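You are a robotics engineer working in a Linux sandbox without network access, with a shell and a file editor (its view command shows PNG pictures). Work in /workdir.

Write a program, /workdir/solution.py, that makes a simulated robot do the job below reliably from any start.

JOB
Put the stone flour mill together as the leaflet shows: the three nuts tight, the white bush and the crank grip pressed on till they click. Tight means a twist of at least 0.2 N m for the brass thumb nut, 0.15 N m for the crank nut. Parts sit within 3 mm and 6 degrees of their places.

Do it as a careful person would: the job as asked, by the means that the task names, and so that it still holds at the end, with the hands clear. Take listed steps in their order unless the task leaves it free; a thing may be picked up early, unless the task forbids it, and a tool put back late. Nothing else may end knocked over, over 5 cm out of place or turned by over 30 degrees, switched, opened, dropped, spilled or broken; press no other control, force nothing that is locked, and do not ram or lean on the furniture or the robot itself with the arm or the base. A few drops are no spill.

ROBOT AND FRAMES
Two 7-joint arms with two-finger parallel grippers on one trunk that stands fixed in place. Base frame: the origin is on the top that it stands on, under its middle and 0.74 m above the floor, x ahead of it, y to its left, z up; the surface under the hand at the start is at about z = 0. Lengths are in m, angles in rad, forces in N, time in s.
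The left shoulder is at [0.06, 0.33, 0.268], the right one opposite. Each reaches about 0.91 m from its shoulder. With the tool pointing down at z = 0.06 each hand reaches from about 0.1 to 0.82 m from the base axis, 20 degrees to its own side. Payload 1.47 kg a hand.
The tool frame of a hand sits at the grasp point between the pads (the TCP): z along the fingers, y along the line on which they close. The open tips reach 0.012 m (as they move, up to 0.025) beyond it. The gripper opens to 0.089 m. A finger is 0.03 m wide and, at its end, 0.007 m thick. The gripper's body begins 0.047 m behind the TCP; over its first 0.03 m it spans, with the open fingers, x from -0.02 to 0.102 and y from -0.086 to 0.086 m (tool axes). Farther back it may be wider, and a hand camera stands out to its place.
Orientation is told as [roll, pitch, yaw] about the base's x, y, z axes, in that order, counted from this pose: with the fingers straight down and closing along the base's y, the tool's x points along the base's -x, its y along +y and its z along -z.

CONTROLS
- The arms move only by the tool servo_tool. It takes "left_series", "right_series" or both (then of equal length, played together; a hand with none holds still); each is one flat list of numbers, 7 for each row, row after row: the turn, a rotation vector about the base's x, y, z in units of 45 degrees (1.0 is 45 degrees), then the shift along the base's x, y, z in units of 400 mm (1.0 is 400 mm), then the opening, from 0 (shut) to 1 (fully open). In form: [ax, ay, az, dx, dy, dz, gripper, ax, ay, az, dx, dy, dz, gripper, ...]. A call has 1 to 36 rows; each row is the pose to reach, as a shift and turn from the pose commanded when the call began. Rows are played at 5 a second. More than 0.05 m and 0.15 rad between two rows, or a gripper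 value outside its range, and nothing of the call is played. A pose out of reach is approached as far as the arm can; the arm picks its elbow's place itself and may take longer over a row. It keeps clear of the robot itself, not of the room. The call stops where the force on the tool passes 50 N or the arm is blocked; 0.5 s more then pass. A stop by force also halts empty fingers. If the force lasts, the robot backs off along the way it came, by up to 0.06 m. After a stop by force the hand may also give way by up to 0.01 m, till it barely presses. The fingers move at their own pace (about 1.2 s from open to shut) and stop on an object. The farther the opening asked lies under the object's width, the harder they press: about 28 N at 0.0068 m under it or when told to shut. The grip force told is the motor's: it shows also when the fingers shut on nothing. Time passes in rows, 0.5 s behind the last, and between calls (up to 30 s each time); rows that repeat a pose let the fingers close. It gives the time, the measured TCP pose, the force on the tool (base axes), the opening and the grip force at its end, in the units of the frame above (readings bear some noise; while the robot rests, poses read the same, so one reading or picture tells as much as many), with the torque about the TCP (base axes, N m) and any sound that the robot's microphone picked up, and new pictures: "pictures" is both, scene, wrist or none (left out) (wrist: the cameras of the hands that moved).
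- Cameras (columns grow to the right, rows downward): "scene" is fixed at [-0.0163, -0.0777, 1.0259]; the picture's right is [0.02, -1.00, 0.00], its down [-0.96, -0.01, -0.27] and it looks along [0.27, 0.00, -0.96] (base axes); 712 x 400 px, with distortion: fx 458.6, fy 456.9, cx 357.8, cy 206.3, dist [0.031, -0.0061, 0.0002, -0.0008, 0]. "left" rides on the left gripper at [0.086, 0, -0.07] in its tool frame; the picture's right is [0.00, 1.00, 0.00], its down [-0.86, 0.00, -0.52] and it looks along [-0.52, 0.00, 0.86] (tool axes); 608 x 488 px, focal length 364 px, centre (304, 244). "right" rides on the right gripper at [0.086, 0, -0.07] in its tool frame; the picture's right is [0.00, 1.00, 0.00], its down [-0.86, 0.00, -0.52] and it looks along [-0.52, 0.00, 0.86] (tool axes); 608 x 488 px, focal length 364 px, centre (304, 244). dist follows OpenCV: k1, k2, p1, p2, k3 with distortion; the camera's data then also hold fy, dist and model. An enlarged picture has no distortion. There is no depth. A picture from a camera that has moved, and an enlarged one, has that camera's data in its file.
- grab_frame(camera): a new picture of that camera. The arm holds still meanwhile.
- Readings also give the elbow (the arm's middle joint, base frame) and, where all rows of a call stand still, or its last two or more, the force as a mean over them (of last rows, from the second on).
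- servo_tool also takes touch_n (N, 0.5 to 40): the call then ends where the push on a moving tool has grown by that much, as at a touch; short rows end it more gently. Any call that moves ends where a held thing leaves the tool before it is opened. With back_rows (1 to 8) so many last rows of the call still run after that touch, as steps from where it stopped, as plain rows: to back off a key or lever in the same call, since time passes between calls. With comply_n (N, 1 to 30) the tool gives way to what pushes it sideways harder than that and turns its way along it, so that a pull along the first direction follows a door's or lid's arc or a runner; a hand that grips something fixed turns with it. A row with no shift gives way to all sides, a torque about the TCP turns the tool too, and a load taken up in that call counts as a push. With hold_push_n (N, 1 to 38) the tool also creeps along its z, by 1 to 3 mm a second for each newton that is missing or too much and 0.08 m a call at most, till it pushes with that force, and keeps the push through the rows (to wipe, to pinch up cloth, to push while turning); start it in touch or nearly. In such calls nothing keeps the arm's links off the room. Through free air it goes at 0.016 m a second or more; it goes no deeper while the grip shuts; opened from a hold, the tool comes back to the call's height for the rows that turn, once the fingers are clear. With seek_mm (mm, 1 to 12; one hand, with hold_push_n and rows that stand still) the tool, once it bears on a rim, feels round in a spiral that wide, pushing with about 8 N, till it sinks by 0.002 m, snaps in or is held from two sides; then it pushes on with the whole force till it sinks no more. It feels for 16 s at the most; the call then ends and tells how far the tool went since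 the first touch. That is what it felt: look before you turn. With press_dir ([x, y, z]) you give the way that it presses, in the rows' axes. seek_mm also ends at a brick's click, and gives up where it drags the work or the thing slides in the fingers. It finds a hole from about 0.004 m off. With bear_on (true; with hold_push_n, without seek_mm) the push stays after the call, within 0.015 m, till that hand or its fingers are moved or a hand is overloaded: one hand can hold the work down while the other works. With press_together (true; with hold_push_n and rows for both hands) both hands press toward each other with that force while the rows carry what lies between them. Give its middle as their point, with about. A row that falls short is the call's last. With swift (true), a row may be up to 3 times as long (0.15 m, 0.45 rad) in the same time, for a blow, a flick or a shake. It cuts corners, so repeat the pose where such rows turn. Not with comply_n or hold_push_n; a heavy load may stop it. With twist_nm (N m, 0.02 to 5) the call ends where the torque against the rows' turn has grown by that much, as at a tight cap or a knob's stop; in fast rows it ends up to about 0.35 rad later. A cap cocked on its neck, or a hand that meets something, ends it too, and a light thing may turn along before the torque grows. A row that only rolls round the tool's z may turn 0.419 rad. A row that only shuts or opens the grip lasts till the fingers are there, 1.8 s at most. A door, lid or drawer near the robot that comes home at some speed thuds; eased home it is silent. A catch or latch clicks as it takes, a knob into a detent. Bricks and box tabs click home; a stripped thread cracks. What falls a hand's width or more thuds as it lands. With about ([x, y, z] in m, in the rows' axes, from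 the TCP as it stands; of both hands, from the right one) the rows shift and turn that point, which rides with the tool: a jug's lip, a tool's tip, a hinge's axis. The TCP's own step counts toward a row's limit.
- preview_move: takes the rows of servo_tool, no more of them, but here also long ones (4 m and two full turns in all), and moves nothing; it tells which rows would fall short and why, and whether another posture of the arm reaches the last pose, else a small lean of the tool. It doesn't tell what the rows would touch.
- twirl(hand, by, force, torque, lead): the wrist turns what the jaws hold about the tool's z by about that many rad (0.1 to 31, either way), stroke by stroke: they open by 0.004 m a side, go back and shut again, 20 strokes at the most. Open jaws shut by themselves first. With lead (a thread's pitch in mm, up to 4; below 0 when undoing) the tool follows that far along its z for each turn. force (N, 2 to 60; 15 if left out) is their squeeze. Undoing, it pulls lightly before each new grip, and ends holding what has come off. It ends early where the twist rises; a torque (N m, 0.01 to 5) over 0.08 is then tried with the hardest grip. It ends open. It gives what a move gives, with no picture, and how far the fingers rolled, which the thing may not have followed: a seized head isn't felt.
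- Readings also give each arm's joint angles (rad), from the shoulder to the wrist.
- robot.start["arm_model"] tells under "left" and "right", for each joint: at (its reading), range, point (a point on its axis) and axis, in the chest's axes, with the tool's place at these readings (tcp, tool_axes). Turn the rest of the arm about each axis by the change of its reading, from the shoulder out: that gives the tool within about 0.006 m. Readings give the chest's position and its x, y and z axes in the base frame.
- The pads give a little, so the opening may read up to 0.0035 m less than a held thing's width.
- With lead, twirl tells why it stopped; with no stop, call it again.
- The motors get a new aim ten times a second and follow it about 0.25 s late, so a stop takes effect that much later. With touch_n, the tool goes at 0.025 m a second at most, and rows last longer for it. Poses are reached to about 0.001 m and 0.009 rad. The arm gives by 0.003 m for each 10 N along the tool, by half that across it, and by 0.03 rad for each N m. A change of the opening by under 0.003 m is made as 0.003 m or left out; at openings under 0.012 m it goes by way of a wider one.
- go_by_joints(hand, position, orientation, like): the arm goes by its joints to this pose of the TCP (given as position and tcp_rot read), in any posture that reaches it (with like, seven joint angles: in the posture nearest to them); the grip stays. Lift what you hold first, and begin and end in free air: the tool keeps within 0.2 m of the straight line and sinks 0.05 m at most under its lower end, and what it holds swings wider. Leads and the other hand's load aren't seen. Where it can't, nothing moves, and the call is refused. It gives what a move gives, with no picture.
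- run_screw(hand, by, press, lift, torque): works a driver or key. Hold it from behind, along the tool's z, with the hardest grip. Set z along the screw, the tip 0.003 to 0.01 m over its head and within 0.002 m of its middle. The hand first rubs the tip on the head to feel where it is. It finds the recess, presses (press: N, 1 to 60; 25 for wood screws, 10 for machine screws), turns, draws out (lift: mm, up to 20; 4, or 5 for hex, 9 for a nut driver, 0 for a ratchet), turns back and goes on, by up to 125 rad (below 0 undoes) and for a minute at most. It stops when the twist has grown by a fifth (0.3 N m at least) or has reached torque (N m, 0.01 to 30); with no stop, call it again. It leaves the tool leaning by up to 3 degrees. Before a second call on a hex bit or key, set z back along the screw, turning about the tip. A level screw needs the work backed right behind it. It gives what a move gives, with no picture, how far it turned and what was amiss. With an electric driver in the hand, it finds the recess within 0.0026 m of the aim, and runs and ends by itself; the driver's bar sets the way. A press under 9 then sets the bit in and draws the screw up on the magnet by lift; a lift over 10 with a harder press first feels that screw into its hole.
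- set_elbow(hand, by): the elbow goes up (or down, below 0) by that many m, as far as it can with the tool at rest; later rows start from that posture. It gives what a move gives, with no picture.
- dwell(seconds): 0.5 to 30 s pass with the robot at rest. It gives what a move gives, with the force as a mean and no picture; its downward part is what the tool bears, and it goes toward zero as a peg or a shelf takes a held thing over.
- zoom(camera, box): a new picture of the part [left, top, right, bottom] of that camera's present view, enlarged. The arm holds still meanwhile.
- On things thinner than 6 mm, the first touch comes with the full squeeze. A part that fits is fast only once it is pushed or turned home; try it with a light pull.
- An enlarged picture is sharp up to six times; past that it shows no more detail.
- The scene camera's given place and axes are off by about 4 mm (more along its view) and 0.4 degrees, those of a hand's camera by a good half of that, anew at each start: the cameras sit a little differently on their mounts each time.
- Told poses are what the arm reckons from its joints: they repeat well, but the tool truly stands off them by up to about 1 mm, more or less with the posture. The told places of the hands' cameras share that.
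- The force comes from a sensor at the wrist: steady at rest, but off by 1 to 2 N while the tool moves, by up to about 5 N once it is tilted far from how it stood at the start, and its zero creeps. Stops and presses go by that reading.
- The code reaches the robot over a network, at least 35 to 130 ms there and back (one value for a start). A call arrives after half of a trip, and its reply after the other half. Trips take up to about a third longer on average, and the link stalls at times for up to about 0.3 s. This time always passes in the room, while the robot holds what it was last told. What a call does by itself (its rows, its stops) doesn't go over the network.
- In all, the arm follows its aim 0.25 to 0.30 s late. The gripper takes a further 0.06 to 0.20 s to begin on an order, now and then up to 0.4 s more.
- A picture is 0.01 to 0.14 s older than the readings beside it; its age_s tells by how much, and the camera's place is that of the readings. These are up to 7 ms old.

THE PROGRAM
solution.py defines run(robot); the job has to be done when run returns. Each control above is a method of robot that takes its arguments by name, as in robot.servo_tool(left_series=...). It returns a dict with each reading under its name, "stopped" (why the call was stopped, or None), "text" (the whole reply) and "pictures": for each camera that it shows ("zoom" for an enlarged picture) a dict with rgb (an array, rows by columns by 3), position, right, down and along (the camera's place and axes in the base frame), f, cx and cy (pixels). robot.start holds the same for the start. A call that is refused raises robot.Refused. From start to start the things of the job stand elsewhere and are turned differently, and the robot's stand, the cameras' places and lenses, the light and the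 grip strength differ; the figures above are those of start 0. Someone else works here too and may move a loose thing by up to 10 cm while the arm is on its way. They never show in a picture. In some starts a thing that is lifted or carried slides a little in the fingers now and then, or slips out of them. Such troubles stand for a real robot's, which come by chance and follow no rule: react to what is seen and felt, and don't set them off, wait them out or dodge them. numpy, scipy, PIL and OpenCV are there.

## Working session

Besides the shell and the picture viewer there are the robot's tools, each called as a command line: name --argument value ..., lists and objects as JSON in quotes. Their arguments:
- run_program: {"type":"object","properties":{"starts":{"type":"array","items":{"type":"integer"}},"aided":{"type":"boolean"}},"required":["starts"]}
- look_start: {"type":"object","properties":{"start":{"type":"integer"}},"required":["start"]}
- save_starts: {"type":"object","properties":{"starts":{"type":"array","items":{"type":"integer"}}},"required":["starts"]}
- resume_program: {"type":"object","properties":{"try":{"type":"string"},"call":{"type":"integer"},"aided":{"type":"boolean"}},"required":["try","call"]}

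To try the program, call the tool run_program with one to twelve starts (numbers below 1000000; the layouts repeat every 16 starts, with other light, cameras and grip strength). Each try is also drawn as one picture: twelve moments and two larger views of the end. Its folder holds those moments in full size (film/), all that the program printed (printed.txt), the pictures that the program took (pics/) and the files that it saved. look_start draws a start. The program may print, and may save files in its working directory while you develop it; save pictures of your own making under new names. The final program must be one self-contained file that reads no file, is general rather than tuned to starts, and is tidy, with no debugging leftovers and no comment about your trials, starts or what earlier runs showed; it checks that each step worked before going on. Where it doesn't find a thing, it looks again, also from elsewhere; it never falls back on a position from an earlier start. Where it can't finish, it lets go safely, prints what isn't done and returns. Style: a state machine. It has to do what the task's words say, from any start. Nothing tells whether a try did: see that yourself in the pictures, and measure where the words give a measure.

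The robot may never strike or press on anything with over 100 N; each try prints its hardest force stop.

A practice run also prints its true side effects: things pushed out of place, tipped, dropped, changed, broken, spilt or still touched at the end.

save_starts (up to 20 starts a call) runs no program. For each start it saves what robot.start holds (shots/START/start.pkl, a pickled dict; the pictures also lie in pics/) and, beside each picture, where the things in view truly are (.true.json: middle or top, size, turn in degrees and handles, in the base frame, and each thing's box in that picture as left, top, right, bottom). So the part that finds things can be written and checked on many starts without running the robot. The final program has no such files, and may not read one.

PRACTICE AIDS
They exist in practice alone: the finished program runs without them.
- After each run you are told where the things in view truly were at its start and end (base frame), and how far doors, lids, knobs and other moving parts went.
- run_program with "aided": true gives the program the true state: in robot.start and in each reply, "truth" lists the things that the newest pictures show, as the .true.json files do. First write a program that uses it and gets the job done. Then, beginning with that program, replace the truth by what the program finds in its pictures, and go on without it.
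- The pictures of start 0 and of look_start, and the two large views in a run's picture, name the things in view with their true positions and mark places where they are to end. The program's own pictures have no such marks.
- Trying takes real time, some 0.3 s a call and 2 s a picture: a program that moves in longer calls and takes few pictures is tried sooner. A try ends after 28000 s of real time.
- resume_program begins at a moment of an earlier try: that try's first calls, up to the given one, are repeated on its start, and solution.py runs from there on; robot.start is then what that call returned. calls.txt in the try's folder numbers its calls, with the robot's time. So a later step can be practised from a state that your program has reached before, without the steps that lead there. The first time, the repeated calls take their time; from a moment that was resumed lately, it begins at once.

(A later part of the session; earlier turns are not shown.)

```bash
cd /workdir/work; sed -n 1,330p src/h_job.py
```

```text
# ---------------------------------------------------------------- the state machine

SEATED = 1.8 * MM
CAUGHT = {State.TIGHTEN: 1.5 * MM, State.SQUEEZE: 10 * MM}
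GIVE = 0.15 * MM
CRANK_AND_GRIP = 46 * MM
PATIENCE = 12
STROKE = 4.8
ELBOW_OUT = 1.4
STATIONS = ((0.29, 0.66, 2), (0.30, 0.46, 3), (0.53, 0.48, 2), (0.56, 0.20, 2), (0.46, 0.05, 1), (0.30, 0.30, 1),
            (0.26, 0.14, 2), (0.20, 0.06, 1))
UNKNOWN_TABLE = [column(0.1, 0, 0.15, half=(0.15, 1)), column(0.55, 0, CLUTTER_TOP, half=(0.3, 1)),
                 column(0.78, 0, 1, half=(0.1, 1))]


def hover_over(tool, thing):
    return tool.raised(max(0.03, thing.top + 0.055 - tool.p[2]))


class Job:
    """Each state is a method that does its work and returns the next state."""

    def __init__(self, robot):
        self.robot = robot
        self.arms = [Arm(robot, side) for side in SIDES]
        self.room = Room(self.arms)
        self.planner = Planner(self.room)
        self.step = self.errand = self.sought = self.first_sight = None
        self.setbacks, self.rounds, self.jams = (collections.Counter() for _ in range(3))
        self.surveys = self.clicks_before = 0
        self.finished = False

    def run(self, state=State.SURVEY):
        while state:
            try:
                state = getattr(self, state.name.lower())()
            except (Trouble, self.robot.Refused) as trouble:
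                self.note_setback(f"could not {state.value}: {trouble}")
                state = {State.RECOVER: State.LEAVE, State.LEAVE: None}.get(state, State.RECOVER)

    def note_setback(self, text, weight=1):
        print(f"{self.step.kind.name if self.step else 'mill'}: {text}")
        self.setbacks[self.step] += weight

    @property
    def worn_out(self):
        return self.setbacks[self.step] + self.rounds[self.step] / 4 > PATIENCE

    @property
    def clicks(self):
        return sum(arm.clicks for arm in self.arms)

    # -- moving

    def travel(self, arm, goal):
        """Takes a hand and its load to a pose in free air."""
        if np.linalg.norm(goal.p - arm.aim.p) < 0.045 and goal.angle_to(arm.aim) < 0.3:
            there = arm.move(goal, 0.02)
        else:
            if abs(arm.joints[2]) > ELBOW_OUT:
                arm.move(arm.within_reach(Pose((*arm.aim.p[:2], 0.52), arm.aim.R)))
            points = hand_points(max(arm.width, arm.opening))
            if arm.load:
                points = np.vstack([points, arm.in_hand(part_points(arm.load.kind))])
            route = Space(self.room, arm, (arm.load,), self.room.other(arm).aim).route(goal, points)
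            there = route and self.follow(arm, *route, goal)
        if not there:
            if not arm.reply["stopped"]:
                self.room.denied.append((arm, goal))
            raise Trouble(f"the {arm.side} hand did not get there")

    @staticmethod
    def follow(arm, rise, swings, goal):
        def reach(pose):
            return np.linalg.norm(pose.p - arm.aim.p) < 2 * MM or arm.move(pose)

        return reach(rise) and all(itertools.starmap(arm.swing_to, swings)) and reach(goal)

    def park(self, arm):
        if apart(arm.tool.p, arm.parking.p) > 0.02:
            self.travel(arm, arm.parking)

    def take_over(self, arm):
        self.park(self.room.other(arm))
        self.planner.busy = arm

    def descend(self, arm, tool, opening):
        """Comes down to a pose with the jaws at an opening, ready to stop at a touch."""
        arm.opening, arm.retreat = opening, arm.aim
        legs = [(tool.raised(0.02), 0.02), (tool, 5 * MM)]
        arm.play([arm.aim] + path(arm.aim, legs), touch_n=8)
        if np.linalg.norm(arm.tool.p - tool.p) > 2.5 * MM:
            if self.setbacks[self.step]:
                self.room.denied.append((arm, tool))
            raise Trouble("something is in the fingers' way")

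    @staticmethod
    def let_go(arm, thing, opening):
        """Opens the jaws and rises to where the camera has the part in view."""
        arm.load, arm.retreat, arm.opening = None, None, opening
        arm.play([arm.aim] + path(arm.aim, [(arm.aim.raised(0.01), 0.01), (hover_over(arm.aim, thing), 0.025)]))

    # -- looking

    def measure(self, thing, guess, view, search):
        """Fits a part that rests on something to a close picture."""
        turns = np.radians(((-8, -4, 0, 4, 8) if search > 5 * MM else (-3, 0, 3)) if thing.period else (0,))
        freedom = Freedom((search, search, 0), (5 * MM, 5 * MM, 0, 0, 0, 0.1 if thing.period else 0),
                          [(0, 0, turn) for turn in turns])
        return fit_model(thing.kind.solids, guess, [view], freedom, self.room.bodies(thing))

    def sight(self, arm, thing, search, turns=(0.0,)):
        """Looks at a part, which may be turned by any of these angles; notes where it is,
        and tells whether it was there."""
        if thing.kind is CRANK and thing.pose.p[2] > BASE.height:
            return self.sight_crank(arm, thing)
        view, fits = arm.close_view(thing.corners, search + 2 * MM), []
        for turn in turns:
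            fit = self.measure(thing, thing.pose.spun(turn, thing.middle), view, search)
            fits.append((fit.share * (0.96 if turn else 1.0), fit))
        fit = max(fits, key=lambda pair: pair[0])[1]
        if not fit.seen:
            return False
        if thing.kind is BASE:
            self.room.move_mill(fit.pose)
        else:
            thing.pose = fit.pose
        return True

    def sight_crank(self, arm, crank):
        """Finds how the crank is turned on its shaft. Its end may hang a little till its nut is tight."""
        room = self.room
        hub = flat(*room.fitted(LID).pose.p[:2], step_of(CRANK).at[2], crank.pose.yaw)
        droops = (0.0,) if any(thing.kind is CRANK_NUT and thing.fast for thing in room.mill) else (0.0, 0.05, 0.1)
        for span in (0.24, math.pi):
            yaws = np.arange(-span, span, 0.02)
            view = arm.close_view(np.vstack([hub.spun(yaw)(CRANK.corners) for yaw in yaws]))
            turns = [turn_of(about_z(yaw) @ turned((0, droop, 0))) for yaw in yaws for droop in droops]
            spread = (2 * MM, 2 * MM, 0, *(0.003 + 0.2 * max(droops),) * 2, 0.1)
            freedom = Freedom((1.5 * MM, 1.5 * MM, 0), spread, turns, hub.R, np.zeros(3))
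            fit = fit_model(CRANK.solids, hub, [view], freedom, room.bodies(crank))
            if fit.seen and fit.share > 0.45:
                level_pose = flat(*fit.pose.p, fit.pose.yaw)
                for grip in (thing for thing in room.mill if thing.kind is GRIP):
                    grip.pose = level_pose @ crank.pose.inverse @ grip.pose
                crank.pose = level_pose
                return True
        return False

    def sight_twice(self, arm, thing):
        """Finds the place and the height of a part under the hand by looking at it from two sides."""
        across, targets, start = [], [], arm.aim
        for side in sorted((-1, 1), key=lambda side: side * arm.sign * arm.joints[6]):
            if arm.load:
                arm.move(start.shifted(side * 0.035 * start.R[:, 1]), 0.02)
            else:
                arm.wind_to(side * TURN / 4)
            search = 3 * MM if thing.kind is PIN else 6 * MM
            fit = self.measure(thing, thing.pose, arm.close_view(thing.corners, search + 2 * MM), search)
            if not fit.seen:
                raise Trouble(f"the {thing.kind.name} is not where it was")
            middle = fit.pose(thing.kind.middle)
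            ray = unit(middle - arm.tool(arm.mount.p))
            across.append(np.eye(3) - np.outer(ray, ray))
            targets.append(across[-1] @ middle)
        thing.pose = thing.pose.shifted(np.linalg.solve(sum(across), sum(targets)) - thing.middle)

    def identify(self, arm, thing):
        """Tells from close by which way up a stray part lies."""
        view, kind, fits = arm.close_view(thing.corners, 0.02), thing.kind, []
        for guise in (guise for guise in guises(kind, True) if guise.kind is kind):
            turns = [(0, 0, yaw) for yaw in np.arange(0, guise.period or 0.01, 2 * MM / extent(kind.solids)[1])]
            freedom = Freedom((10 * MM, 10 * MM, 0), (5 * MM, 5 * MM, 0, 0, 0, 0.1 * bool(guise.period)), turns)
            guess = guise.pose.shifted(thing.middle * (1, 1, 0))
            fits.append(fit_model(kind.solids, guess, [view], freedom, self.room.bodies(thing)))
        thing.pose = max((fit for fit in fits if fit.seen), key=lambda fit: fit.evidence, default=thing).pose
        thing.stray = False

    @staticmethod
    def measure_load(arm, view, guess, search=0.0):
        """Fits the held part, free to have slid and swung between the pads; the pose is in the tool's frame."""
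        kind = arm.load.kind
        turns = [(0, turn, 0) for turn in (np.linspace(-0.3, 0.3, 7) if search else (0,))]
        freedom = Freedom((search, 0, search), (3 * MM, 0.5 * MM, 3 * MM, 0.003, 0.1, 0.05 if kind.period else 0),
                          turns, arm.tool.R)
        fit = fit_model(kind.solids, arm.tool @ guess, [view], freedom)
        return Fit(arm.tool.inverse @ fit.pose, fit.share, fit.count)

    def mind_load(self, arm):
        """Tells whether the held part can be made out, and notes it if it has slid since it was taken.
        A picture tells little along its line of sight, so a shift that way counts for less."""
        if arm.width < self.errand.hold.width - 3 * MM:
            raise Trouble("it is no longer held")
        first, middle = self.first_sight, arm.load.kind.middle
        view = arm.close_view(arm.load.corners, 8 * MM)
        fit = self.measure_load(arm, view, first.pose)
        if fit.share < 0.85 * first.share:
            wide = self.measure_load(arm, view, first.pose, 8 * MM)
            fit = wide if wide.share > 1.15 * fit.share else fit
        if fit.share < 0.15:
            return False
        shift, ray = fit.pose(middle) - first.pose(middle), unit(first.pose(middle) - arm.mount.p)
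        if np.linalg.norm(shift - 0.75 * (shift @ ray) * ray) > 0.8 * MM or fit.pose.angle_to(first.pose) > 0.05:
            arm.in_hand = fit.pose @ first.pose.inverse @ arm.in_hand
            arm.load.pose, self.first_sight = arm.tool @ arm.in_hand, fit
        return True

    def lookout(self, arm, above, mate):
        """The pose next to this one from which the held part hides least of its mate."""
        space, choices = Space(self.room, arm), []
        for back, side in itertools.product((0, 0.015, 0.03, 0.045), (0, -0.025, 0.025)):
            tool = above.shifted(above.R @ (-back, side, 0))
            bodies = [(arm.load.kind.solids, tool @ arm.in_hand), *self.room.bodies(mate)]
            if space.comfort(tool) > 0 or back == side == 0:
                count = len(contour(mate.kind.solids, mate.pose, arm.view_of(arm.lens, tool), 3 * MM, bodies)[0])
                choices.append(((count + 20) * (1 - 5 * math.hypot(back, side)), tool))
        return max(choices, key=lambda choice: choice[0])[1]

    def goal(self, mate):
        """The errand's goal on the mill as that has last been seen."""
        seat, period = self.room.seat(self.step, mate), self.step.period
        turn = wrap(self.errand.goal.yaw - seat.yaw)
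        return seat.spun(turn - wrap(turn, period) if period else turn)

    def photograph(self, arm):
        """Shots from all over one side of the table, from other places each time."""
        self.take_over(arm)
        back, aside = 0.02 * (self.surveys % 3), 0.04 * (self.surveys % 2)
        stations = [hand_pose((x - back * (x > 0.4), arm.sign * (y + aside), 0.33 + 0.1 * bool(arm.load)),
                              arm.sign * quarters * TURN / 4, 0.35) for x, y, quarters in STATIONS]
        pictures = []
        for station in stations if apart(arm.aim.p, arm.parking.p) < 0.1 else stations[::-1]:
            if Space(self.room, arm).ease(station, hand_points(OPEN), 0.0) > 0:
                self.travel(arm, station)
                if not arm.load and arm.opening < OPEN:
                    arm.set_opening(OPEN)
                pictures.append((arm.picture(), arm.tool, np.vstack([each.spine for each in self.arms])))
        return arm.shots(pictures)

    # -- the states

    def survey(self):
        room, sought = self.room, self.sought
        room.clutter = UNKNOWN_TABLE
        order = sorted(self.arms, key=lambda arm: arm is not self.planner.busy)
        albums = [self.photograph(arm) for arm in order]
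        shots, held = albums[0] + albums[1], [arm.load for arm in self.arms]
        for thing in room.loose:
            if thing is sought or (thing not in held and sum(shot.sees_through(thing) for shot in shots) > 1):
                room.things.remove(thing)
        if sought and sought.kind is BASE:
            self.find_mill(shots)
        found = find_parts(room.missing, room.things, room, shots, 1.0, self.surveys > 0)
        if not self.surveys:
            for arm, album, tilt in zip(order, albums, camera_tilts(albums, found)):
                arm.mount = arm.mount @ tilt
                for shot in album:
                    shot.view.pose = shot.view.pose @ tilt
        room.add(found, shots)
        for least in (0.7, 0.45)[:1 + (self.surveys > 0)]:
            room.add(find_parts(room.missing, room.things, room, shots, least, self.surveys > 0), shots)
        map_room(room, shots)
        self.sought, self.surveys = None, self.surveys + 1
        if room.missing:
            self.note_setback("not found: " + ", ".join(kind.name for kind in room.missing), 3)
            return State.LEAVE if self.worn_out else State.SURVEY
        return State.ALIGN if any(held) else State.CHOOSE

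    def find_mill(self, shots):
        room = self.room
        for base in find_parts([BASE], room.loose, room, shots, 0.7):
            room.move_mill(lettered_way(base, shots))

    def search(self):
        self.note_setback(f"the {self.sought.kind.name} is not where it was")
        self.room.doubts.append(Thing(self.sought.kind, self.sought.pose))
        return State.RECOVER if self.worn_out else State.SURVEY

    def choose(self):
        for self.step in LEAFLET:
            thing = self.room.done(self.step)
            if thing and (thing.fast or not self.step.fasten):
                continue
            self.rounds[self.step] += 1
            if self.worn_out:
                return State.LEAVE
            if thing:
                return self.step.fasten
            self.errand = self.planner.errand_for(self.step)
            if not self.errand:
                self.note_setback("found no way to bring it", 3)
                return State.SURVEY
            return State.LOCATE
        self.step = None
        return State.LEAVE if self.worn_out else State.FINISH

    def locate(self):
        errand = self.errand
        arm, thing, before = errand.arm, errand.thing, errand.thing.pose
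        self.take_over(arm)
        if arm.opening > errand.hold.opening + 5 * MM:
            arm.set_opening(errand.hold.opening)
        self.travel(arm, hover_over(thing.pose @ errand.grasp, thing))
        if thing.stray:
            self.identify(arm, thing)
        alike = {SIXTH: (-SIXTH / 3, SIXTH / 3), TURN: () if thing.kind is BASE else (math.pi,)}.get(thing.period, ())
        if not self.sight(arm, thing, 12 * MM, (0.0, *alike)):
            self.sought = thing
            return State.SEARCH
        moved = apart(before(thing.kind.middle), thing.middle) > 5 * MM or before.angle_to(thing.pose) > 0.1
        return State.CHOOSE if moved else State.GRASP

    def grasp(self):
        errand = self.errand
        arm, thing, hold = errand.arm, errand.thing, errand.hold
        self.descend(arm, thing.pose @ errand.grasp, hold.opening)
        arm.shut_on(hold.width)
        if thing.kind is BASE:
            return State.DRAG
        view = arm.close_view(thing.corners, 8 * MM)
        fit = self.measure(thing, thing.pose, view, 2 * MM)
        arm.load, arm.in_hand = thing, arm.tool.inverse @ (fit.pose if fit.seen else thing.pose)
        self.first_sight = self.measure_load(arm, view, arm.in_hand)
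        if not arm.move(arm.aim.raised(0.035), 0.012):
            raise Trouble("it did not come along")
        arm.retreat = None
        return State.ALIGN if errand.step else State.SET_DOWN
```

```bash
cd /workdir/work; sed -n 331,700p src/h_job.py; cat src/z_run.py; cat devlog.py; cat ed.py
```

```text
    def set_down(self):
        errand = self.errand
        arm, thing, goal = errand.arm, errand.thing, errand.goal
        self.travel(arm, goal.raised(0.03) @ arm.in_hand.inverse)
        legs = [(goal.raised(0.01), 5 * MM)] * self.mind_load(arm) + [(goal.raised(-0.006), 1.2 * MM)]
        arm.play(path(arm.aim, [(pose @ arm.in_hand.inverse, step) for pose, step in legs]), touch_n=5)
        thing.pose = goal
        self.let_go(arm, thing, errand.hold.opening)
        thing.pose, thing.stray = settled(thing.kind, goal), self.setbacks[self.step] > 0
        if self.sight(arm, thing, 6 * MM + apart(thing.pose.p, goal.p) / 3) or self.worn_out:
            return State.CHOOSE
        self.sought = thing
        return State.SEARCH

    def drag(self):
        arm, base, before = self.errand.arm, self.room.base, self.errand.arm.tool.p
        arm.haul(self.errand.goal.p - base.pose.p)
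        base.pose = base.pose.shifted((arm.tool.p - before) * (1, 1, 0))
        self.let_go(arm, base, self.errand.hold.opening)
        if self.sight(arm, base, 8 * MM, (0.0, -0.33, 0.33)):
            return State.CHOOSE
        self.sought = base
        return State.SEARCH

    def align(self):
        room, step, arm = self.room, self.step, self.errand.arm
        goal = self.goal(step.over)
        above = goal.raised(self.over_mill - goal.p[2]) @ arm.in_hand.inverse
        self.travel(arm, self.lookout(arm, above, room.fitted(step.over)))
        if not self.mind_load(arm) or (arm.in_hand @ self.errand.grasp).lean > 0.25:
            raise Trouble("it sits askew in the fingers")
        if not self.sight_mates(arm):
            self.sought = room.base
            return State.SEARCH
        if step.kind is GRIP:
            pin = Thing(PIN, room.fitted(CRANK).pose)
            self.sight_twice(arm, pin)
            room.fitted(CRANK).pose = pin.pose
        return State.SLIDE if step.kind is DRAWER else State.INSERT

    def sight_mates(self, arm):
        """Looks at the base and at what the step's part goes on, and tells whether the base was there."""
        if not self.sight(arm, self.room.base, 8 * MM):
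            return False
        for mate in dict.fromkeys((self.step.onto, self.step.over)):
            if mate not in (BASE, RUNNER):
                self.sight(arm, self.room.fitted(mate), 4 * MM)
        return True

    @property
    def over_mill(self):
        """The height at which the held part passes over all of the mill."""
        return max(thing.top for thing in self.room.mill) + 0.012

    def insert(self):
        step, arm = self.step, self.errand.arm
        start, end = self.goal(step.over), self.goal(step.onto)
        rest, past, tries = end.p[2], -0.5 * MM if step.kind is GRIP else 4 * MM, self.jams[step]
        nudge = 0.3 * MM * min(tries, 3) * about_z(2.4 * tries)[:, 0] * (step.push < 8)

        def tool(pose, height):
            return pose.raised(height - pose.p[2]).shifted(nudge) @ arm.in_hand.inverse

        def short():
            return arm.load.pose.p[2] - rest

        def go_on():
            """Gives way to what pushes from the side and goes on down, for as long as that gets further."""
            before = math.inf
            while SEATED < short() < before - MM:
                before, eased = short(), arm.aim.shifted(GIVE * (arm.force - free) * (1, 1, 0))
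                arm.play([eased.raised(MM)] + line(eased, eased.raised(-before - past), 1.5 * MM), touch_n=step.push)

        free, self.clicks_before = arm.force, self.clicks
        legs = [(tool(start, self.over_mill), 0.02), (tool(start, step.entry + 3 * MM), 5 * MM)]
        if step.entry > rest + 0.01:
            legs += [(tool(start, step.entry - 4 * MM), MM), (tool(end, rest + 5 * MM), 3 * MM)]
        arm.play(path(arm.aim, [*legs, (tool(end, rest - past), MM)]), touch_n=step.push)
        go_on()
        if short() > SEATED and step.push > 8:
            arm.play([arm.aim] * 3, hold_push_n=9, seek_mm=3)
            go_on()
        if short() <= SEATED or arm.load.pose.p[2] < step.entry - CAUGHT.get(step.fasten, math.inf):
            return State.CHECK
        self.jams[step] += 1
        self.note_setback(f"it stuck {short() / MM:.0f} mm over its seat")
        arm.move(arm.aim.raised(self.over_mill - arm.load.pose.p[2]), 0.01)
        return State.ALIGN if self.jams[step] % 3 else State.RECOVER

    def slide(self):
        arm, drawer, end = self.errand.arm, self.errand.thing, self.goal(BASE)
        start = drawn_out(end, DRAWER_RUN + 0.008).raised(0.008)
        self.travel(arm, start @ arm.in_hand.inverse)
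        self.mind_load(arm)
        marks = ((DRAWER_RUN, 5 * MM), (DRAWER_RUN - 0.016, MM), (0.0, 3 * MM))
        legs = [(drawn_out(end, out).raised(0.6 * MM) @ arm.in_hand.inverse, step) for out, step in marks]
        arm.play(path(arm.aim, legs), touch_n=self.step.push)
        short = (end.p - drawer.pose.p) @ end.R[:, 1]
        if short > 3 * MM:
            self.note_setback(f"it stuck {short / MM:.0f} mm before its place")
            arm.move(arm.aim.shifted((start.p - drawer.pose.p) * (1, 1, 0)), 0.01)
            return State.ALIGN if self.setbacks[self.step] % 3 else State.RECOVER
        drawer.pose, drawer.step = sagging(end), self.step
        self.let_go(arm, drawer, self.errand.hold.opening)
        return State.CHOOSE

    def shut(self):
        step, drawer = self.step, self.room.done(self.step)
        ease, arm, grasp = self.planner.at_knob(drawer)
        if ease <= 0:
            raise Trouble("no hand gets at its knob")
        self.take_over(arm)
        arm.set_opening(DRAWER_KNOB.opening)
        self.travel(arm, hover_over(drawer.pose @ grasp, drawer))
        if not self.sight(arm, drawer, 6 * MM):
            raise Trouble("it is not where it was")
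        self.descend(arm, drawer.pose @ grasp, DRAWER_KNOB.opening)
        arm.shut_on(DRAWER_KNOB.width)
        home = drawn_out(self.room.seat(step), -step.proud)
        marks = (((home.p - drawer.pose.p) @ home.R[:, 1], MM), (4 * MM, 3 * MM), (-4 * MM, MM))
        legs = [(drawn_out(home, out).raised(0.7 * MM) @ grasp, length) for out, length in marks]
        arm.play(path(arm.aim, legs), touch_n=step.push)
        drawer.pose = drawn_out(home, max((home.p - (arm.tool @ grasp.inverse).p) @ home.R[:, 1], 0))
        self.let_go(arm, drawer, DRAWER_KNOB.opening)
        felt = drawer.pose
        if not (self.sight(arm, drawer, 4 * MM) and self.sight(arm, self.room.base, 4 * MM)):
            raise Trouble("it can't be made out")
        gaps_left = [apart(pose.p, self.room.base.pose(step.at)) for pose in (felt, drawer.pose)]
        if min(gaps_left) > 1.5 * MM or max(gaps_left) > 5 * MM:
            raise Trouble(f"it stands {max(gaps_left) / MM:.0f} mm off its place")
        drawer.fast = True
        print("drawer: shut")
        return State.CHOOSE

    def check(self):
        step, arm, thing = self.step, self.errand.arm, self.errand.thing

        def sits():
            seat = self.room.seat(step).p
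            return apart(thing.pose.p, seat) < 3 * MM and (step.fasten or thing.pose.p[2] < seat[2] + 2.5 * MM)

        thing.pose = self.goal(step.onto)
        self.let_go(arm, thing, self.errand.hold.opening)
        if not (self.sight(arm, thing, 5 * MM) and sits()):
            arm.move(arm.aim.raised(max(self.over_mill + 0.03 - arm.aim.p[2], 0.0)))
            self.sight_mates(arm)
            thing.pose, self.sought = self.goal(step.onto), thing
            self.sight_twice(arm, thing)
            self.sought = None
        if sits():
            thing.step = step
            print(f"{step.kind.name}: in place")
        else:
            self.note_setback("it does not sit in its place")
        return State.CHOOSE

    def come_over(self, arm, thing, tool):
        """Takes a hand over a round part on the mill, and returns its working pose as set right by close looks."""
        before = thing.pose.p
        self.travel(arm, hover_over(tool, thing))
        if not self.sight(arm, self.room.base, 8 * MM):
            raise Trouble("the mill is not where it was")
        self.sight_twice(arm, thing)
        return tool.shifted(thing.pose.p - before)

    def look_at_crank(self):
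        """Takes a hand over the crank's nut and looks at the mill; returns that arm and its pose at the nut."""
        room, hold = self.room, CRANK_NUT.holds[0]
        nut, own = room.fitted(CRANK_NUT), [thing for thing in room.mill if thing.kind in (CRANK, GRIP, CRANK_NUT)]
        _, arm, tool = self.planner.over(nut.pose(hold.spot), hold, own)
        self.take_over(arm)
        self.travel(arm, hover_over(tool, max(own, key=lambda thing: thing.top)))
        if not (self.sight(arm, room.base, 8 * MM) and self.sight_crank(arm, room.fitted(CRANK))):
            arm.wind_to(math.pi / 2 * (-1) ** round(self.setbacks[self.step]))
            if not (self.sight(arm, room.base, 8 * MM) and self.sight_crank(arm, room.fitted(CRANK))):
                raise Trouble("the crank can't be made out")
        return arm, grasp_pose(nut.pose(hold.spot), hold, tool.yaw)

    def clamp_crank(self, width, nut):
        """Closes a level hand over and under the crank's end; returns that arm and the other hand's pose."""
        self.look_at_crank()
        crank = self.room.fitted(CRANK)
        own = [thing for thing in self.room.mill if thing.kind in (CRANK, GRIP, CRANK_NUT)]
        ease, arm, tool, partner = self.planner.clamp(crank.pose, width, *own, nut=nut)
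        if ease <= 0:
            raise Trouble("no hand gets at the crank")
        self.take_over(arm)
        arm.set_opening(width + CLAMP_SLACK)
        self.travel(arm, tool.advanced(-STAND_OFF))
        arm.retreat = arm.aim
        if not arm.move(tool, 5 * MM, touch_n=8):
            raise Trouble("something is in the fingers' way")
        arm.shut_on(width)
        return arm, partner

    @staticmethod
    def run_down(arm, nut):
        """Spins a nut down in long strokes, slowly on its last turn, till it resists."""
        fall = THREAD * STROKE / TURN
        for _ in range(12):
            nut.pose, arm.opening = nut.pose.raised(-fall), nut.kind.holds[0].width + 8 * MM
            arm.wind_to(-STROKE / 2)
            arm.opening = 0.0
            arm.play([arm.aim, arm.aim.raised(-fall)])
            if not arm.roll(STROKE, 0.4 if nut.pose.p[2] > nut.step.at[2] + THREAD else 0.18, twist_nm=0.12):
                break
        arm.opening = nut.kind.holds[0].width + 8 * MM
        arm.wind_to(0.0)

    def tighten(self):
        step, nut, holder = self.step, self.room.done(self.step), None
        hold = nut.kind.holds[0]
        if nut.kind is CRANK_NUT:
            holder, tool = self.clamp_crank(CRANK.height, True)
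            arm = self.room.other(holder)
            tool = grasp_pose(nut.pose(hold.spot), hold, tool.yaw)
        else:
            _, arm, tool = self.planner.over(nut.pose(hold.spot), hold, (nut,))
            self.take_over(arm)
        tool = self.come_over(arm, nut, tool)
        self.descend(arm, Pose(tool.p, arm.aim.R), hold.opening)
        self.run_down(arm, nut)
        tight = any(arm.twirl(2, step.twist + 0.1) for _ in range(4))
        nut.pose = nut.pose.raised(step.at[2] - nut.pose.p[2])
        self.let_go(arm, nut, hold.opening)
        if holder:
            holder.back_off()
        self.sight_twice(arm, nut)
        if not tight or nut.pose.p[2] > step.at[2] + step.proud / 2:
            raise Trouble("it did not come down tight")
        nut.fast = True
        print(f"{nut.kind.name}: tight")
        return State.CHOOSE

    def press(self):
        bush, astride = self.room.done(self.step), Hold(18, 0)
        _, arm, tool = self.planner.over(bush.pose((0, 0, BUSH.height)), astride, self.room.mill)
        self.take_over(arm)
        tool = Pose(self.come_over(arm, bush, tool).p, arm.aim.R)
        self.descend(arm, tool.raised(5 * MM), astride.width)
        arm.move(tool.raised(-4 * MM), MM, touch_n=2)
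        arm.lean(30)
        arm.back_off()
        bush.fast = self.clicks > self.clicks_before
        if not bush.fast:
            raise Trouble("it did not click")
        bush.pose = bush.pose.raised(self.step.at[2] - bush.pose.p[2])
        print("bush: clicked home")
        return State.CHOOSE

    def squeeze(self):
        grip = self.room.done(self.step)
        if self.clicks == self.clicks_before:
            self.clamp_crank(CRANK_AND_GRIP, False)[0].back_off()
        grip.fast = self.clicks > self.clicks_before
        if not grip.fast:
            raise Trouble("it did not click")
        grip.pose = grip.pose.raised(self.step.at[2] - grip.pose.p[2])
        print("crank grip: clicked home")
        return State.CHOOSE

    def finish(self):
        room, (arm, tool) = self.room, self.look_at_crank()
        nut, crank, hold = room.fitted(CRANK_NUT), room.fitted(CRANK), CRANK_NUT.holds[0]
        turn = wrap(crank.pose.yaw - room.base.pose.yaw)
        if abs(turn) < math.radians(1.5):
            self.finished = True
            return State.LEAVE
        tool = self.come_over(arm, nut, tool)
        arm.wind_to(-turn / 2)
        self.descend(arm, Pose(tool.p, arm.aim.R), hold.opening)
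        arm.shut_on(hold.width)
        start, past = arm.tool.yaw, math.copysign(0.1, turn) if abs(turn) > 0.2 else 0.0
        angles = [*np.linspace(0, turn + past, 3 + int(abs(turn) / 0.1)), turn]
        arm.play([arm.aim.spun(-angle) for angle in angles], twist_nm=0.1)
        for thing in (crank, room.fitted(GRIP)):
            thing.pose = thing.pose.spun(wrap(arm.tool.yaw - start), nut.pose.p)
        self.let_go(arm, nut, hold.opening)
        self.setbacks[None] += 3
        return State.CHOOSE

    def recover(self):
        reply = self.robot.dwell(seconds=0.5)
        for arm in self.arms:
            arm.note(reply)
            arm.arrived(arm.aim)
        for arm in sorted(self.arms, key=lambda arm: arm.tool.R[2, 2]):
            if arm.load and arm.width > self.errand.hold.width - 3 * MM:
                pick = Errand(arm.load, arm, self.errand.hold, arm.in_hand.inverse, self.errand.rest, 1.0, 0.0)
                self.errand = self.planner.put_away([pick], self.planner.spaces((arm.load,)))
                if not self.errand:
                    raise Trouble("there is no free spot")
                return State.SET_DOWN
            if arm.load:
                self.sought, arm.load = arm.load, None
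            if arm.retreat:
                arm.back_off()
        return State.SEARCH if self.sought and not self.worn_out else State.CHOOSE

    def leave(self):
        for arm in self.arms:
            self.park(arm)
        for step in LEAFLET:
            thing = self.room.done(step)
            if not thing:
                print(f"not done: the {step.kind.name} is not fitted")
            elif step.fasten and not thing.fast:
                print(f"not done: the {step.kind.name} is not made fast")
        return None


def run(robot):
    Job(robot).run()
# ---- development harness: overlays, call counting, checkpoints
import os, glob, pickle, time, sys
np.set_printoptions(precision=2, suppress=True, linewidth=200)
os.makedirs('fits', exist_ok=True); os.makedirs('states', exist_ok=True)
_T0, _LIMIT, _SURVEYS = time.time(), 5400, 10
import builtins
_log = open('log.txt', 'a')
def print(*a, **k):
    builtins.print(*a, file=_log, flush=True)
    if isinstance(a[0], str) and a[0].startswith(('not done', 'DEV')) and not _dev.get('told'):
        _dev['told'] = True; builtins.print(*a)
_dev = dict(n=0, calls=0, t=0.0, key=None)
def snap(view, tag, solids=None, pose=None, bodies=(), guess=None):
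    im = view.rgb[:, :, ::-1].copy()
    if solids is not None:
        step = max(0.7e-3, 4 * view.grain(pose.p))
        for u, v in contour(solids, pose, view, step, bodies)[1]:
            im[int(round(v)), int(round(u))] = im[int(round(v)), int(round(u)) - 1] = (0, 0, 255)
    _dev['n'] += 1
    name = '%03d_%s' % (_dev['n'], tag.replace(' ', '_'))
    cv2.putText(im, name, (4, 18), 0, 0.6, (0, 255, 255), 2)
    cv2.imwrite('fits/%s.jpg' % name, im, [cv2.IMWRITE_JPEG_QUALITY, 93])
_fit_model = fit_model
def fit_model(solids, pose, views, freedom, bodies=()):
    fit = _fit_model(solids, pose, views, freedom, bodies)
    kinds = [k for k in globals().values() if isinstance(k, Kind) and any(s in k.solids for s in solids)]
    if kinds and _dev.get('snaps', True):
        snap(views[0], kinds[0].name, solids, fit.pose, bodies)
        m = kinds[0].middle
        print('    fit %03d %-12s d %s turn %s share %.2f n %d' % (_dev['n'], kinds[0].name, (fit.pose(m) - pose(m)) @ freedom.axes / MM, np.degrees(turn_of(fit.pose.R @ pose.R.T) @ freedom.axes).round(1), fit.share, fit.count))
    return fit
class Counted:
    def __init__(self, robot):
        self._robot, self.start, self.Refused = robot, robot.start, robot.Refused
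    def __getattr__(self, name):
        def call(**kw):
            _dev['calls'] += 1
            try:
                reply = getattr(self._robot, name)(**kw)
            except self.Refused as e:
                _dev['calls'] -= 1
                print('REFUSED', name, {k: np.array(v) for k, v in kw.items() if 'series' not in k}, _dev.get(kw.get('hand')), str(e)[:300]); raise
            odd = {k: v for k, v in reply.items() if k not in ('truth', 'text', 'pictures', 'stopped', 't', 'head pan, tilt', 'chest position', 'chest axes') and 'joints allow' not in k and 'times; it has' not in k and 'mean force' not in k and 'touch' not in k and 'as much as was asked' not in str(v)
                   and k.split('_', 1)[-1] not in ('position', 'tcp_rot', 'wrist_force', 'moment', 'gripper_width', 'gripper_force', 'joint angles', 'elbow')}
            if odd and name not in ('zoom', 'preview_move', 'grab_frame'): print('    !! call', _dev['calls'], name, str(odd)[:330])
            if 't' in reply and 'left_position' in reply:
                _dev['t'], _dev['key'] = reply['t'], _key(reply)
                for s in SIDES: _dev[s] = np.array(reply[s + '_joint angles'])
            return reply
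        return call
def _key(reply):
    return '%.2f_%.3f' % (reply['t'], sum(reply['left_joint angles']) + 2 * sum(reply['right_joint angles']))
class _Saver(pickle.Pickler):
    def persistent_id(self, obj):
        if isinstance(obj, Counted): return 'robot'
        if isinstance(obj, Step) and obj in LEAFLET: return 'step:%d' % LEAFLET.index(obj)
        if isinstance(obj, Kind) or (isinstance(obj, type) and obj.__module__ == Pose.__module__):
            for name, value in globals().items():
                if value is obj: return 'global:' + name
class _Loader(pickle.Unpickler):
    def persistent_load(self, key):
        if key == 'robot': return self.robot
        return LEAFLET[int(key[5:])] if key.startswith('step:') else globals()[key[7:]]
def checkpoint(job, tag=''):
    if _dev['key']:
        with open('states/%s.pkl' % _dev['key'], 'wb') as f: _Saver(f).dump((job, _dev['calls'], _dev['n']))
        print('[call %d t %.0f] %s' % (_dev['calls'], _dev['t'], tag))
def restored(robot):
    if robot.start.get('t', 0) > 0:
        paths = sorted(glob.glob('/workdir/runs/*_%s/states/*.pkl' % os.getcwd().split('_')[-1]), reverse=True)
        here = np.array(_key(robot.start).split('_'), float)
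        path = min(paths, key=lambda p: round(np.abs(np.array(os.path.basename(p)[:-4].split('_'), float) - here) @ (1, 20), 1))
        print('here', here)
        with open(path, 'rb') as f:
            loader = _Loader(f); loader.robot = robot
            job, _dev['calls'], _dev['n'] = loader.load()
        print('restored', path)
        return job

def _trace(name):
    method = getattr(Job, name)
    def traced(self):
        if name in ('choose',): checkpoint(self)
        t0 = time.process_time(); _dev['snaps'] = name != 'survey'
        print('%s  [call %d t %.0f real %.0f]' % (name.upper(), _dev['calls'], _dev['t'], time.time() - _T0), flush=True)
        if time.time() - _T0 > _LIMIT or (name == 'survey' and self.surveys >= _SURVEYS): print('DEV STOP'); return None
        try:
            nxt = method(self)
        finally:
            dt = time.process_time() - t0
            if dt > 1.5: print('    cpu %.1f' % dt)
        e = self.errand
        if name == 'survey':
            for t in self.room.loose + [t for t in self.room.things if t.kind is BASE]: print('    thing %-12s' % t.kind.name, t.middle / MM, 'yaw %.0f lean %.2f' % (math.degrees(t.pose.yaw), t.pose.lean))
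        if name == 'choose' and nxt is State.LOCATE:
            tool = e.thing.pose @ e.grasp
            print('  errand', e.thing.kind.name, e.arm.side, 'from', e.thing.middle / MM, 'to', 'SEAT' if e.step else e.goal.p / MM, 'ease %.2f' % e.ease, 'w %.1f' % (e.hold.width / MM),
                  'lean %.2f' % (math.pi - tool.lean), 'q7 %.1f %.1f' % (e.arm.posture(tool)[0][6], e.arm.posture(e.goal @ e.grasp)[0][6]))
        if name == 'grasp' and e.arm.load: print('    width %.1f' % (e.arm.width / MM), 'F', e.arm.force, 'grip', e.arm.reply[e.arm.side + '_gripper_force'], 'off', (e.arm.in_hand.p - e.grasp.inverse.p) / MM)
        if name == 'shut': print('    at', (self.room.base.pose.inverse @ self.room.fitted(DRAWER).pose).p / MM)
        if name == 'drag': print('    base', self.room.base.pose.p / MM, '%.1f' % math.degrees(self.room.base.pose.yaw))
        if name in ('insert', 'slide') and e.arm.load: print('    at', (self.room.base.pose.inverse @ e.arm.load.pose).p / MM, 'seat', self.step.at / MM, 'F', e.arm.force)
        return nxt
    setattr(Job, name, traced)
for _s in State:
    if hasattr(Job, _s.name.lower()): _trace(_s.name.lower())
_twirl, _servo, _clamp = Arm.twirl, Arm.servo, Job.clamp_crank
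def _traced_twirl(self, *a):
    r = _twirl(self, *a); print('    twirl z %.1f q7 %.2f' % (self.tool.p[2] / MM, self.joints[6]), 'F', self.force, self.reply['stopped']); return r
def _traced_servo(self, rows, **o):
    _servo(self, rows, **o)
    if o.get('touch_n') and sys._getframe(2).f_code.co_name in ('slide', 'shut', 'insert', 'go_on') or o.get('seek_mm') or sys._getframe(1).f_code.co_name == 'haul': print('    --', (self.tool.p - rows[-1].p) / MM, 'F', self.force, str(self.reply['stopped'])[:18], 'SEEK' if o.get('seek_mm') else '')
    if sys._getframe(1).f_code.co_name == 'lean': print('    lean', self.tool.p / MM, 'F', self.force)
    elif self.reply['stopped'] is None and (np.linalg.norm(self.tool.p - rows[-1].p) > 6 * MM or self.tool.angle_to(rows[-1]) > 0.04): print('    !! short', self.side, (self.tool.p - rows[-1].p) / MM, rows[-1].p, 'angle %.2f' % self.tool.angle_to(rows[-1]), self.joints)
def _traced_clamp(self, *a):
    r = _clamp(self, *a); arm = r[0]
    print('    clamp', arm.side, 'w %.1f' % (arm.width / MM), 'F', arm.force, 'grip', arm.reply[arm.side + '_gripper_force'], 'joints', arm.joints)
    snap(arm.view_of(arm.picture()), 'clamp'); return r
Arm.twirl, Arm.servo, Job.clamp_crank = _traced_twirl, _traced_servo, _traced_clamp
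_roll, _twice = Arm.roll, Job.sight_twice
def _traced_roll(self, angle, *a, **o):
    t0 = time.time(); r = _roll(self, angle, *a, **o)
    if o: print('    roll %.1f' % angle, r, 'z %.1f w %.1f q7 %.2f' % (self.tool.p[2] / MM, self.width / MM, self.joints[6]), 'F', self.force, 'M', np.array(self.reply[self.side + '_moment']), 't %.0f real %.0f' % (_dev['t'], time.time() - t0), self.reply['stopped'], flush=True)
    return r
def _traced_twice(self, arm, thing):
    p = thing.pose.p; _twice(self, arm, thing); print('    twice', (thing.pose.p - p) / MM, 'z %.1f' % (thing.pose.p[2] / MM))
Arm.roll, Job.sight_twice = _traced_roll, _traced_twice
def run(robot):
    robot = Counted(robot)
    job = restored(robot)
    job.run(State.CHOOSE) if job else Job(robot).run()
def sub(fn, old, new):
    s = open(fn).read()
    assert s.count(old) == 1, (fn, old, s.count(old))
    open(fn, 'w').write(s.replace(old, new))
def between(fn, a, b, new):
    s = open(fn).read()
    i = s.index(a); j = s.index(b, i) if b else len(s)
    open(fn, 'w').write(s[:i] + new + s[j:])
A, B, C, D, E, F, G, H = ('/workdir/work/src/%s.py' % n for n in 'a_geometry b_vision c_parts d_arm e_room f_find g_plan h_job'.split())
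```

```bash
cd /workdir/work; cp -r src old/src10; cat lg; cat ls.py; python3 sm.py 037 | cut -c1-220 | head -90
```

```text
#!/bin/bash
awk -v a=$2 -v b=$3 '{ if (match($0,/\[call [0-9]+/)) c=substr($0,RSTART+6,RLENGTH-6)+0; if (c>=a && c<=b) print }' /workdir/runs/$1*/log.txt | grep -vE '^(\[call|LOCATE|CHECK|CHOOSE|    thing)' | sed 's/ turn \[[^]]* \([^ ]*\) *\]/ yaw \1/; s/  */ /g' | cut -c1-${4:-140}
#!/usr/bin/env python3
"""ls.py RUN first last [cols] -> sheet of fit overlays"""
import sys, glob
from dev import *
run = sorted(glob.glob('/workdir/runs/%s*' % sys.argv[1]))[-1]
files = sorted(glob.glob(run + '/fits/*.jpg'))
sel = []
for a in sys.argv[2].split(','):
    if a[0].isdigit():
        lo, hi = (a.split('-') * 2)[:2]
        sel += [f for f in files if int(lo) <= int(os.path.basename(f)[:3]) <= int(hi)]
    else:
        sel += [f for f in files if a in os.path.basename(f)]
cols = int(sys.argv[3]) if len(sys.argv) > 3 else 4
w = int(sys.argv[4]) if len(sys.argv) > 4 else 456
sheet([cv2.imread(f) for f in sel], cols, size=(w, w * 488 // 608))
print(len(sel), 'of', len(files))
== 037_start84
  c111 t194 f026 spring: it stuck 11 mm over its seat
  c122 t234 f032 spring: could not let go and see that it sits: the spring is not where it was
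  c129 t240 f032 spring: the spring is not where it was
  c165 t296 f032 spring: found no way to bring it
  c264 t453 f032 not done: the spring is not fitted
  end LEAVE t 453 real 626
== 037_start85
  c254 t453 f085 !! call 255 go_by_joints {'stopped (right hand)': 'the held thing left the tool; the commanded pose is now the measured one'}
  c254 t453 f085 brass nut: could not put it on a free spot of the table: the right hand did not get there
  c256 t456 f085 brass nut: the brass nut is not where it was
  c308 t546 f094 !! call 309 servo_tool {'heard': 'thud'}
  c308 t546 f097 brass nut: could not let go and see that it sits: the brass nut is not where it was
  c315 t552 f097 brass nut: the brass nut is not where it was
  c472 t862 f134 brass nut: could not look at a part from close by: the left hand did not get there
  c529 t952 f158 brass nut: could not turn a nut tight: the brass nut is not where it was
  c554 t981 f166 not done: the brass nut is not made fast
  end LEAVE t 981 real 1418
== 037_start86
  c61 t119 f012 drawer: the drawer is not where it was
  end LEAVE t 1377 real 2710
== 037_start87
  c94 t168 f020 !! call 96 go_by_joints {'heard': 'thud', 'stopped (right hand)': 'the held thing left the tool; the commanded pose is now the measured one'}
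  c94 t168 f020 drawer: could not put it on a free spot of the table: the right hand did not get there
  c97 t172 f020 drawer: the drawer is not where it was
  c239 t418 f065 !! call 240 servo_tool {'stopped in row 3 (right hand)': 'the held thing left the tool; the commanded pose is now the measured one'}
  c239 t418 f065 runner stone: could not bring it over the mill and measure both: the right hand did not get there
  c241 t420 f065 runner stone: the runner stone is not where it was
  end LEAVE t 1450 real 2900
== 037_start88
  c499 t930 f159 washer: it stuck 13 mm over its seat
  c584 t1112 f181 crank grip: the crank grip is not where it was
  c673 t1243 f208 crank grip: it stuck 13 mm over its seat
  end LEAVE t 1310 real 2631
== 037_start89
  c75 t139 f013 drawer: could not pick it up: something is in the fingers' way
  c480 t886 f155 !! call 484 servo_tool {'stopped in row 3 (left hand)': 'the held thing left the tool; the commanded pose is now the measured one'}
  c480 t886 f155 washer: could not pick it up: it did not come along
  c486 t894 f155 washer: the washer is not where it was
  end LEAVE t 1273 real 2584
== 037_start90
  c491 t948 f155 washer: it stuck 14 mm over its seat
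  c516 t985 f165 !! call 517 servo_tool {'heard': 'thud'}
  c516 t985 f169 crank nut: could not let go and see that it sits: the crank nut is not where it was
  c524 t992 f169 crank nut: the crank nut is not where it was
  end LEAVE t 1432 real 2925
== 037_start91
  c299 t516 f109 brass nut: could not turn a nut tight: it did not come down tight
  c481 t977 f158 !! call 497 servo_tool {'stopped in row 4 (right hand)': 'the held thing left the tool; the commanded pose is now the measured one'}
  end LEAVE t 1299 real 2621
== 037_start92
  end LEAVE t 1094 real 2365
== 037_start93
  c70 t136 f010 cork pad: it stuck 22 mm over its seat
  c79 t159 f013 cork pad: it stuck 3 mm over its seat
  c88 t192 f015 cork pad: it stuck 2 mm over its seat
  c549 t1024 f172 washer: it stuck 14 mm over its seat
  end LEAVE t 1344 real 2663
== 037_start94
  end LEAVE t 1144 real 2432
== 037_start95
  c115 t203 f031 spring: it stuck 13 mm over its seat
  c121 t220 f033 spring: could not bring it over the mill and measure both: it sits askew in the fingers
  end LEAVE t 1148 real 2519
```

```bash
cd /workdir/work; ./lg 037_start84 96 130 170; echo ------; ./lg 037_start85 285 316 170; echo -----; ./lg 037_start90 484 526 170
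```

```text
 errand spring left from [367.93 358.69 6.75] to SEAT ease 0.82 w 14.0 lean 0.00 q7 0.4 0.5
 fit 022 spring d [-0.81 -1.96 -0. ] yaw -0. share 0.83 n 316
GRASP [call 102 t 184 real 283]
 fit 023 spring d [-0.4 -0.19 0. ] yaw 0. share 0.79 n 303
 fit 024 spring d [ 0.56 0.04 -0.5 ] yaw share 0.85 n 303
 width 13.9 F [ 0. 0.2 -0.1] grip 28.0 off [-0.99 -0.04 -0.27]
ALIGN [call 106 t 190 real 290]
 fit 025 spring d [-0.46 0.01 0.47] yaw share 0.84 n 303
 fit 026 base d [0.24 0.17 0. ] yaw 0.1 share 0.86 n 663
INSERT [call 111 t 194 real 298]
 -- [ 0.65 -0.58 16.3 ] F [0. 0.3 0.7] stopped in row 25 
 -- [-0.01 0.02 16.1 ] F [0.1 0.4 0.9] stopped in row 7 ( 
 !! call 114 servo_tool {'stopped in row 3 (left hand)': 'it sank and bears again, or is held from two sides; the commanded pose is now the measured one'}
 -- [-0.7 0.4 -1.4] F [-0.1 0.2 0.1] stopped in row 3 ( SEEK
 -- [ 0. 0.03 14.68] F [-0.4 0.4 0.2] stopped in row 6 ( 
spring: it stuck 11 mm over its seat
 at [ 0.19 0.5 131.38] seat [ 0. 0. 59.] F [-0.2 0.3 -0.3]
ALIGN [call 116 t 213 real 329]
 fit 027 spring d [ 1.23 0.01 -0.94] yaw share 0.63 n 207
 fit 028 spring d [-7.05 0.06 4.91] yaw share 0.82 n 240
 fit 029 base d [-0.28 0.12 0. ] yaw -0.1 share 0.84 n 662
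INSERT [call 119 t 214 real 333]
 -- [ 0.31 -0.46 17.78] F [ 0.3 -0.1 0.6] stopped in row 25 
 -- [ 0.16 0.31 17.78] F [-0.3 -0.1 0.4] stopped in row 7 ( 
 !! call 122 servo_tool {'stopped in row 3 (left hand)': 'it sank and bears again, or is held from two sides; the commanded pose is now the measured one'}
 -- [ 8.2 -0.9 -19.8] F [-0.3 0.1 0.1] stopped in row 3 ( SEEK
 at [ 0.95 8.32 53.02] seat [ 0. 0. 59.] F [-0.3 0.1 0.1]
 fit 030 spring d [ 5.05 -0.49 0. ] yaw 0. share 0.45 n 267
 fit 031 base d [-0.02 -0.3 -0. ] yaw -0.1 share 0.83 n 588
 fit 032 spring d [3.92 4.34 0. ] yaw 0. share 0.32 n 271
spring: could not let go and see that it sits: the spring is not where it was
RECOVER [call 128 t 238 real 374]
SEARCH [call 129 t 240 real 375]
spring: the spring is not where it was
SURVEY [call 129 t 240 real 375]
 cpu 6.5
------
 errand brass nut left from [209.16 -91.07 8.5 ] to SEAT ease 1.16 w 25.4 lean 0.00 q7 1.0 1.1
 fit 086 brass nut d [ 3.21 -1. 0. ] yaw -0. share 0.78 n 374
 fit 087 brass nut d [ 1.65 -1.37 0. ] yaw -8.2 share 0.54 n 320
 fit 088 brass nut d [ 0.56 -1.98 -0. ] yaw 11.5 share 0.42 n 360
 fit 089 brass nut d [ 0.25 -0.05 -0. ] yaw -0. share 0.73 n 382
 fit 090 brass nut d [ 0.03 -0.18 0. ] yaw 0. share 0.79 n 374
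GRASP [call 296 t 521 real 710]
 fit 091 brass nut d [ 1.63 -0.11 -0. ] yaw -0. share 0.75 n 359
 fit 092 brass nut d [-1.3 0.1 1.3] yaw share 0.84 n 362
 width 26.1 F [-0.1 0.5 -0.1] grip 27.9 off [ 1.4 -0.19 -0.08]
ALIGN [call 300 t 527 real 716]
 fit 093 brass nut d [-2.04 0.04 1.85] yaw share 0.86 n 374
 fit 094 base d [-0.48 0.78 -0. ] yaw -0. share 0.82 n 245
INSERT [call 305 t 531 real 721]
 -- [ 0.71 -1.52 8.5 ] F [-0.6 0.5 0.8] stopped in row 15 
 -- [0.07 0.22 8.3 ] F [-0.2 0.4 0.9] stopped in row 7 ( 
 !! call 308 servo_tool {'stopped in row 3 (left hand)': 'it sank and bears again, or is held from two sides; the commanded pose is now the measured one'}
 -- [-6. 0.7 -5.4] F [0. 0.4 0.1] stopped in row 3 ( SEEK
 at [ 59.32 -0.24 112.9 ] seat [ 54. 0. 107.5] F [0. 0.4 0.1]
 !! call 309 servo_tool {'heard': 'thud'}
 fit 095 brass nut d [ 3.49 -0.87 -0. ] yaw 0. share 0.13 n 373
 fit 096 base d [-0.2 0.05 -0. ] yaw -0.1 share 0.94 n 211
 fit 097 brass nut d [2.88 1.93 0. ] yaw 0. share 0.11 n 373
brass nut: could not let go and see that it sits: the brass nut is not where it was
RECOVER [call 314 t 550 real 769]
SEARCH [call 315 t 552 real 770]
brass nut: the brass nut is not where it was
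SURVEY [call 315 t 552 real 770]
 cpu 6.9
-----
ALIGN [call 485 t 943 real 1575]
 fit 153 washer d [ 0.47 0.05 -0.46] yaw share 0.96 n 505
 fit 154 base d [-0.29 0.08 0. ] yaw 0. share 0.96 n 278
 fit 155 lid d [-0.11 -0.41 0. ] yaw 0. share 0.52 n 329
INSERT [call 491 t 948 real 1584]
 -- [ 0.69 -0.13 18. ] F [0.5 0.9 1. ] stopped in row 14 
 -- [-0.2 -0.02 18. ] F [0.8 0.6 0.6] stopped in row 6 ( 
washer: it stuck 14 mm over its seat
 at [ -1.71 0.46 212.8 ] seat [ 0. 0. 183.7] F [0.4 1. 0.1]
ALIGN [call 494 t 955 real 1607]
 fit 156 washer d [ 0.47 0.05 -0.47] yaw share 0.96 n 505
 fit 157 base d [-0.09 -0.17 0. ] yaw 0.1 share 0.97 n 279
 fit 158 lid d [-0.03 1.13 0. ] yaw -0. share 0.78 n 324
INSERT [call 498 t 956 real 1611]
 -- [-0.27 -0.3 4.2 ] F [0.6 0.4 0.9] stopped in row 24 
 at [ -0.62 -0.12 183.9 ] seat [ 0. 0. 183.7] F [0.6 0.4 0.9]
 fit 159 washer d [-0.47 2.12 0. ] yaw 0. share 0.82 n 449
washer: in place
 errand crank nut left from [439.94 280.04 8.6 ] to SEAT ease 1.19 w 27.2 lean 0.00 q7 0.7 0.6
 fit 160 crank nut d [0.06 0.94 0. ] yaw -0. share 0.75 n 379
GRASP [call 504 t 968 real 1637]
 fit 161 crank nut d [-0.36 -0.34 0. ] yaw 0. share 0.74 n 378
 fit 162 crank nut d [ 0.04 -0.03 0.03] yaw share 0.80 n 378
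 width 27.2 F [0.2 1.1 0. ] grip 27.6 off [-0.53 0.31 0.2 ]
ALIGN [call 508 t 974 real 1643]
 fit 163 crank nut d [ 0.49 -0.04 -0.39] yaw share 0.84 n 378
 fit 164 base d [ 0.44 -0.17 -0. ] yaw 0. share 0.98 n 314
 fit 165 lid d [ 2.13 -0.59 0. ] yaw 0. share 0.48 n 314
INSERT [call 514 t 979 real 1652]
 -- [ 1.54 -1.05 6.5 ] F [ 0.1 1.4 10.9] None 
 !! short left [ 1.54 -1.05 6.5 ] [0.34 0.04 0.22] angle 0.01 [ 0.82 -0.21 -0.02 2.26 -0. 1.08 0.59]
 -- [ 3.08 -2.48 11.1 ] F [ 0.5 1.4 16.6] None 
 !! short left [ 3.08 -2.48 11.1 ] [0.34 0.04 0.21] angle 0.02 [ 0.82 -0.2 -0.02 2.27 -0. 1.06 0.59]
 at [ -7.62 0.07 195. ] seat [ 0. 0. 188.4] F [ 0.5 1.4 16.6]
 !! call 517 servo_tool {'heard': 'thud'}
 !! short left [ -3. 2.9 -10.8] [0.35 0.04 0.27] angle 0.02 [ 0.81 -0.23 -0.01 2.2 0. 1.17 0.58]
 fit 166 crank nut d [ 5.08 -2.44 -0. ] yaw 0. share 0.20 n 378
 fit 167 base d [-0.18 0.46 -0. ] yaw 0. share 0.99 n 313
 fit 168 lid d [-0.57 0.02 0. ] yaw 0. share 0.42 n 285
 fit 169 crank nut d [ 6.07 4.33 -0. ] yaw 0. share 0.21 n 378
crank nut: could not let go and see that it sits: the crank nut is not where it was
RECOVER [call 523 t 991 real 1688]
SEARCH [call 524 t 992 real 1689]
crank nut: the crank nut is not where it was
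SURVEY [call 524 t 992 real 1689]
 cpu 4.0
```

```bash
cd /workdir/work; python3 ls.py 037_start90 155,158,159,165,168,169 3 500; grep -h -A14 '"spring"' ../shots/0/pics/*scene*.true.json | head -30 | tr -d '\n ' | cut -c1-400
```

```text
6 of 254
```

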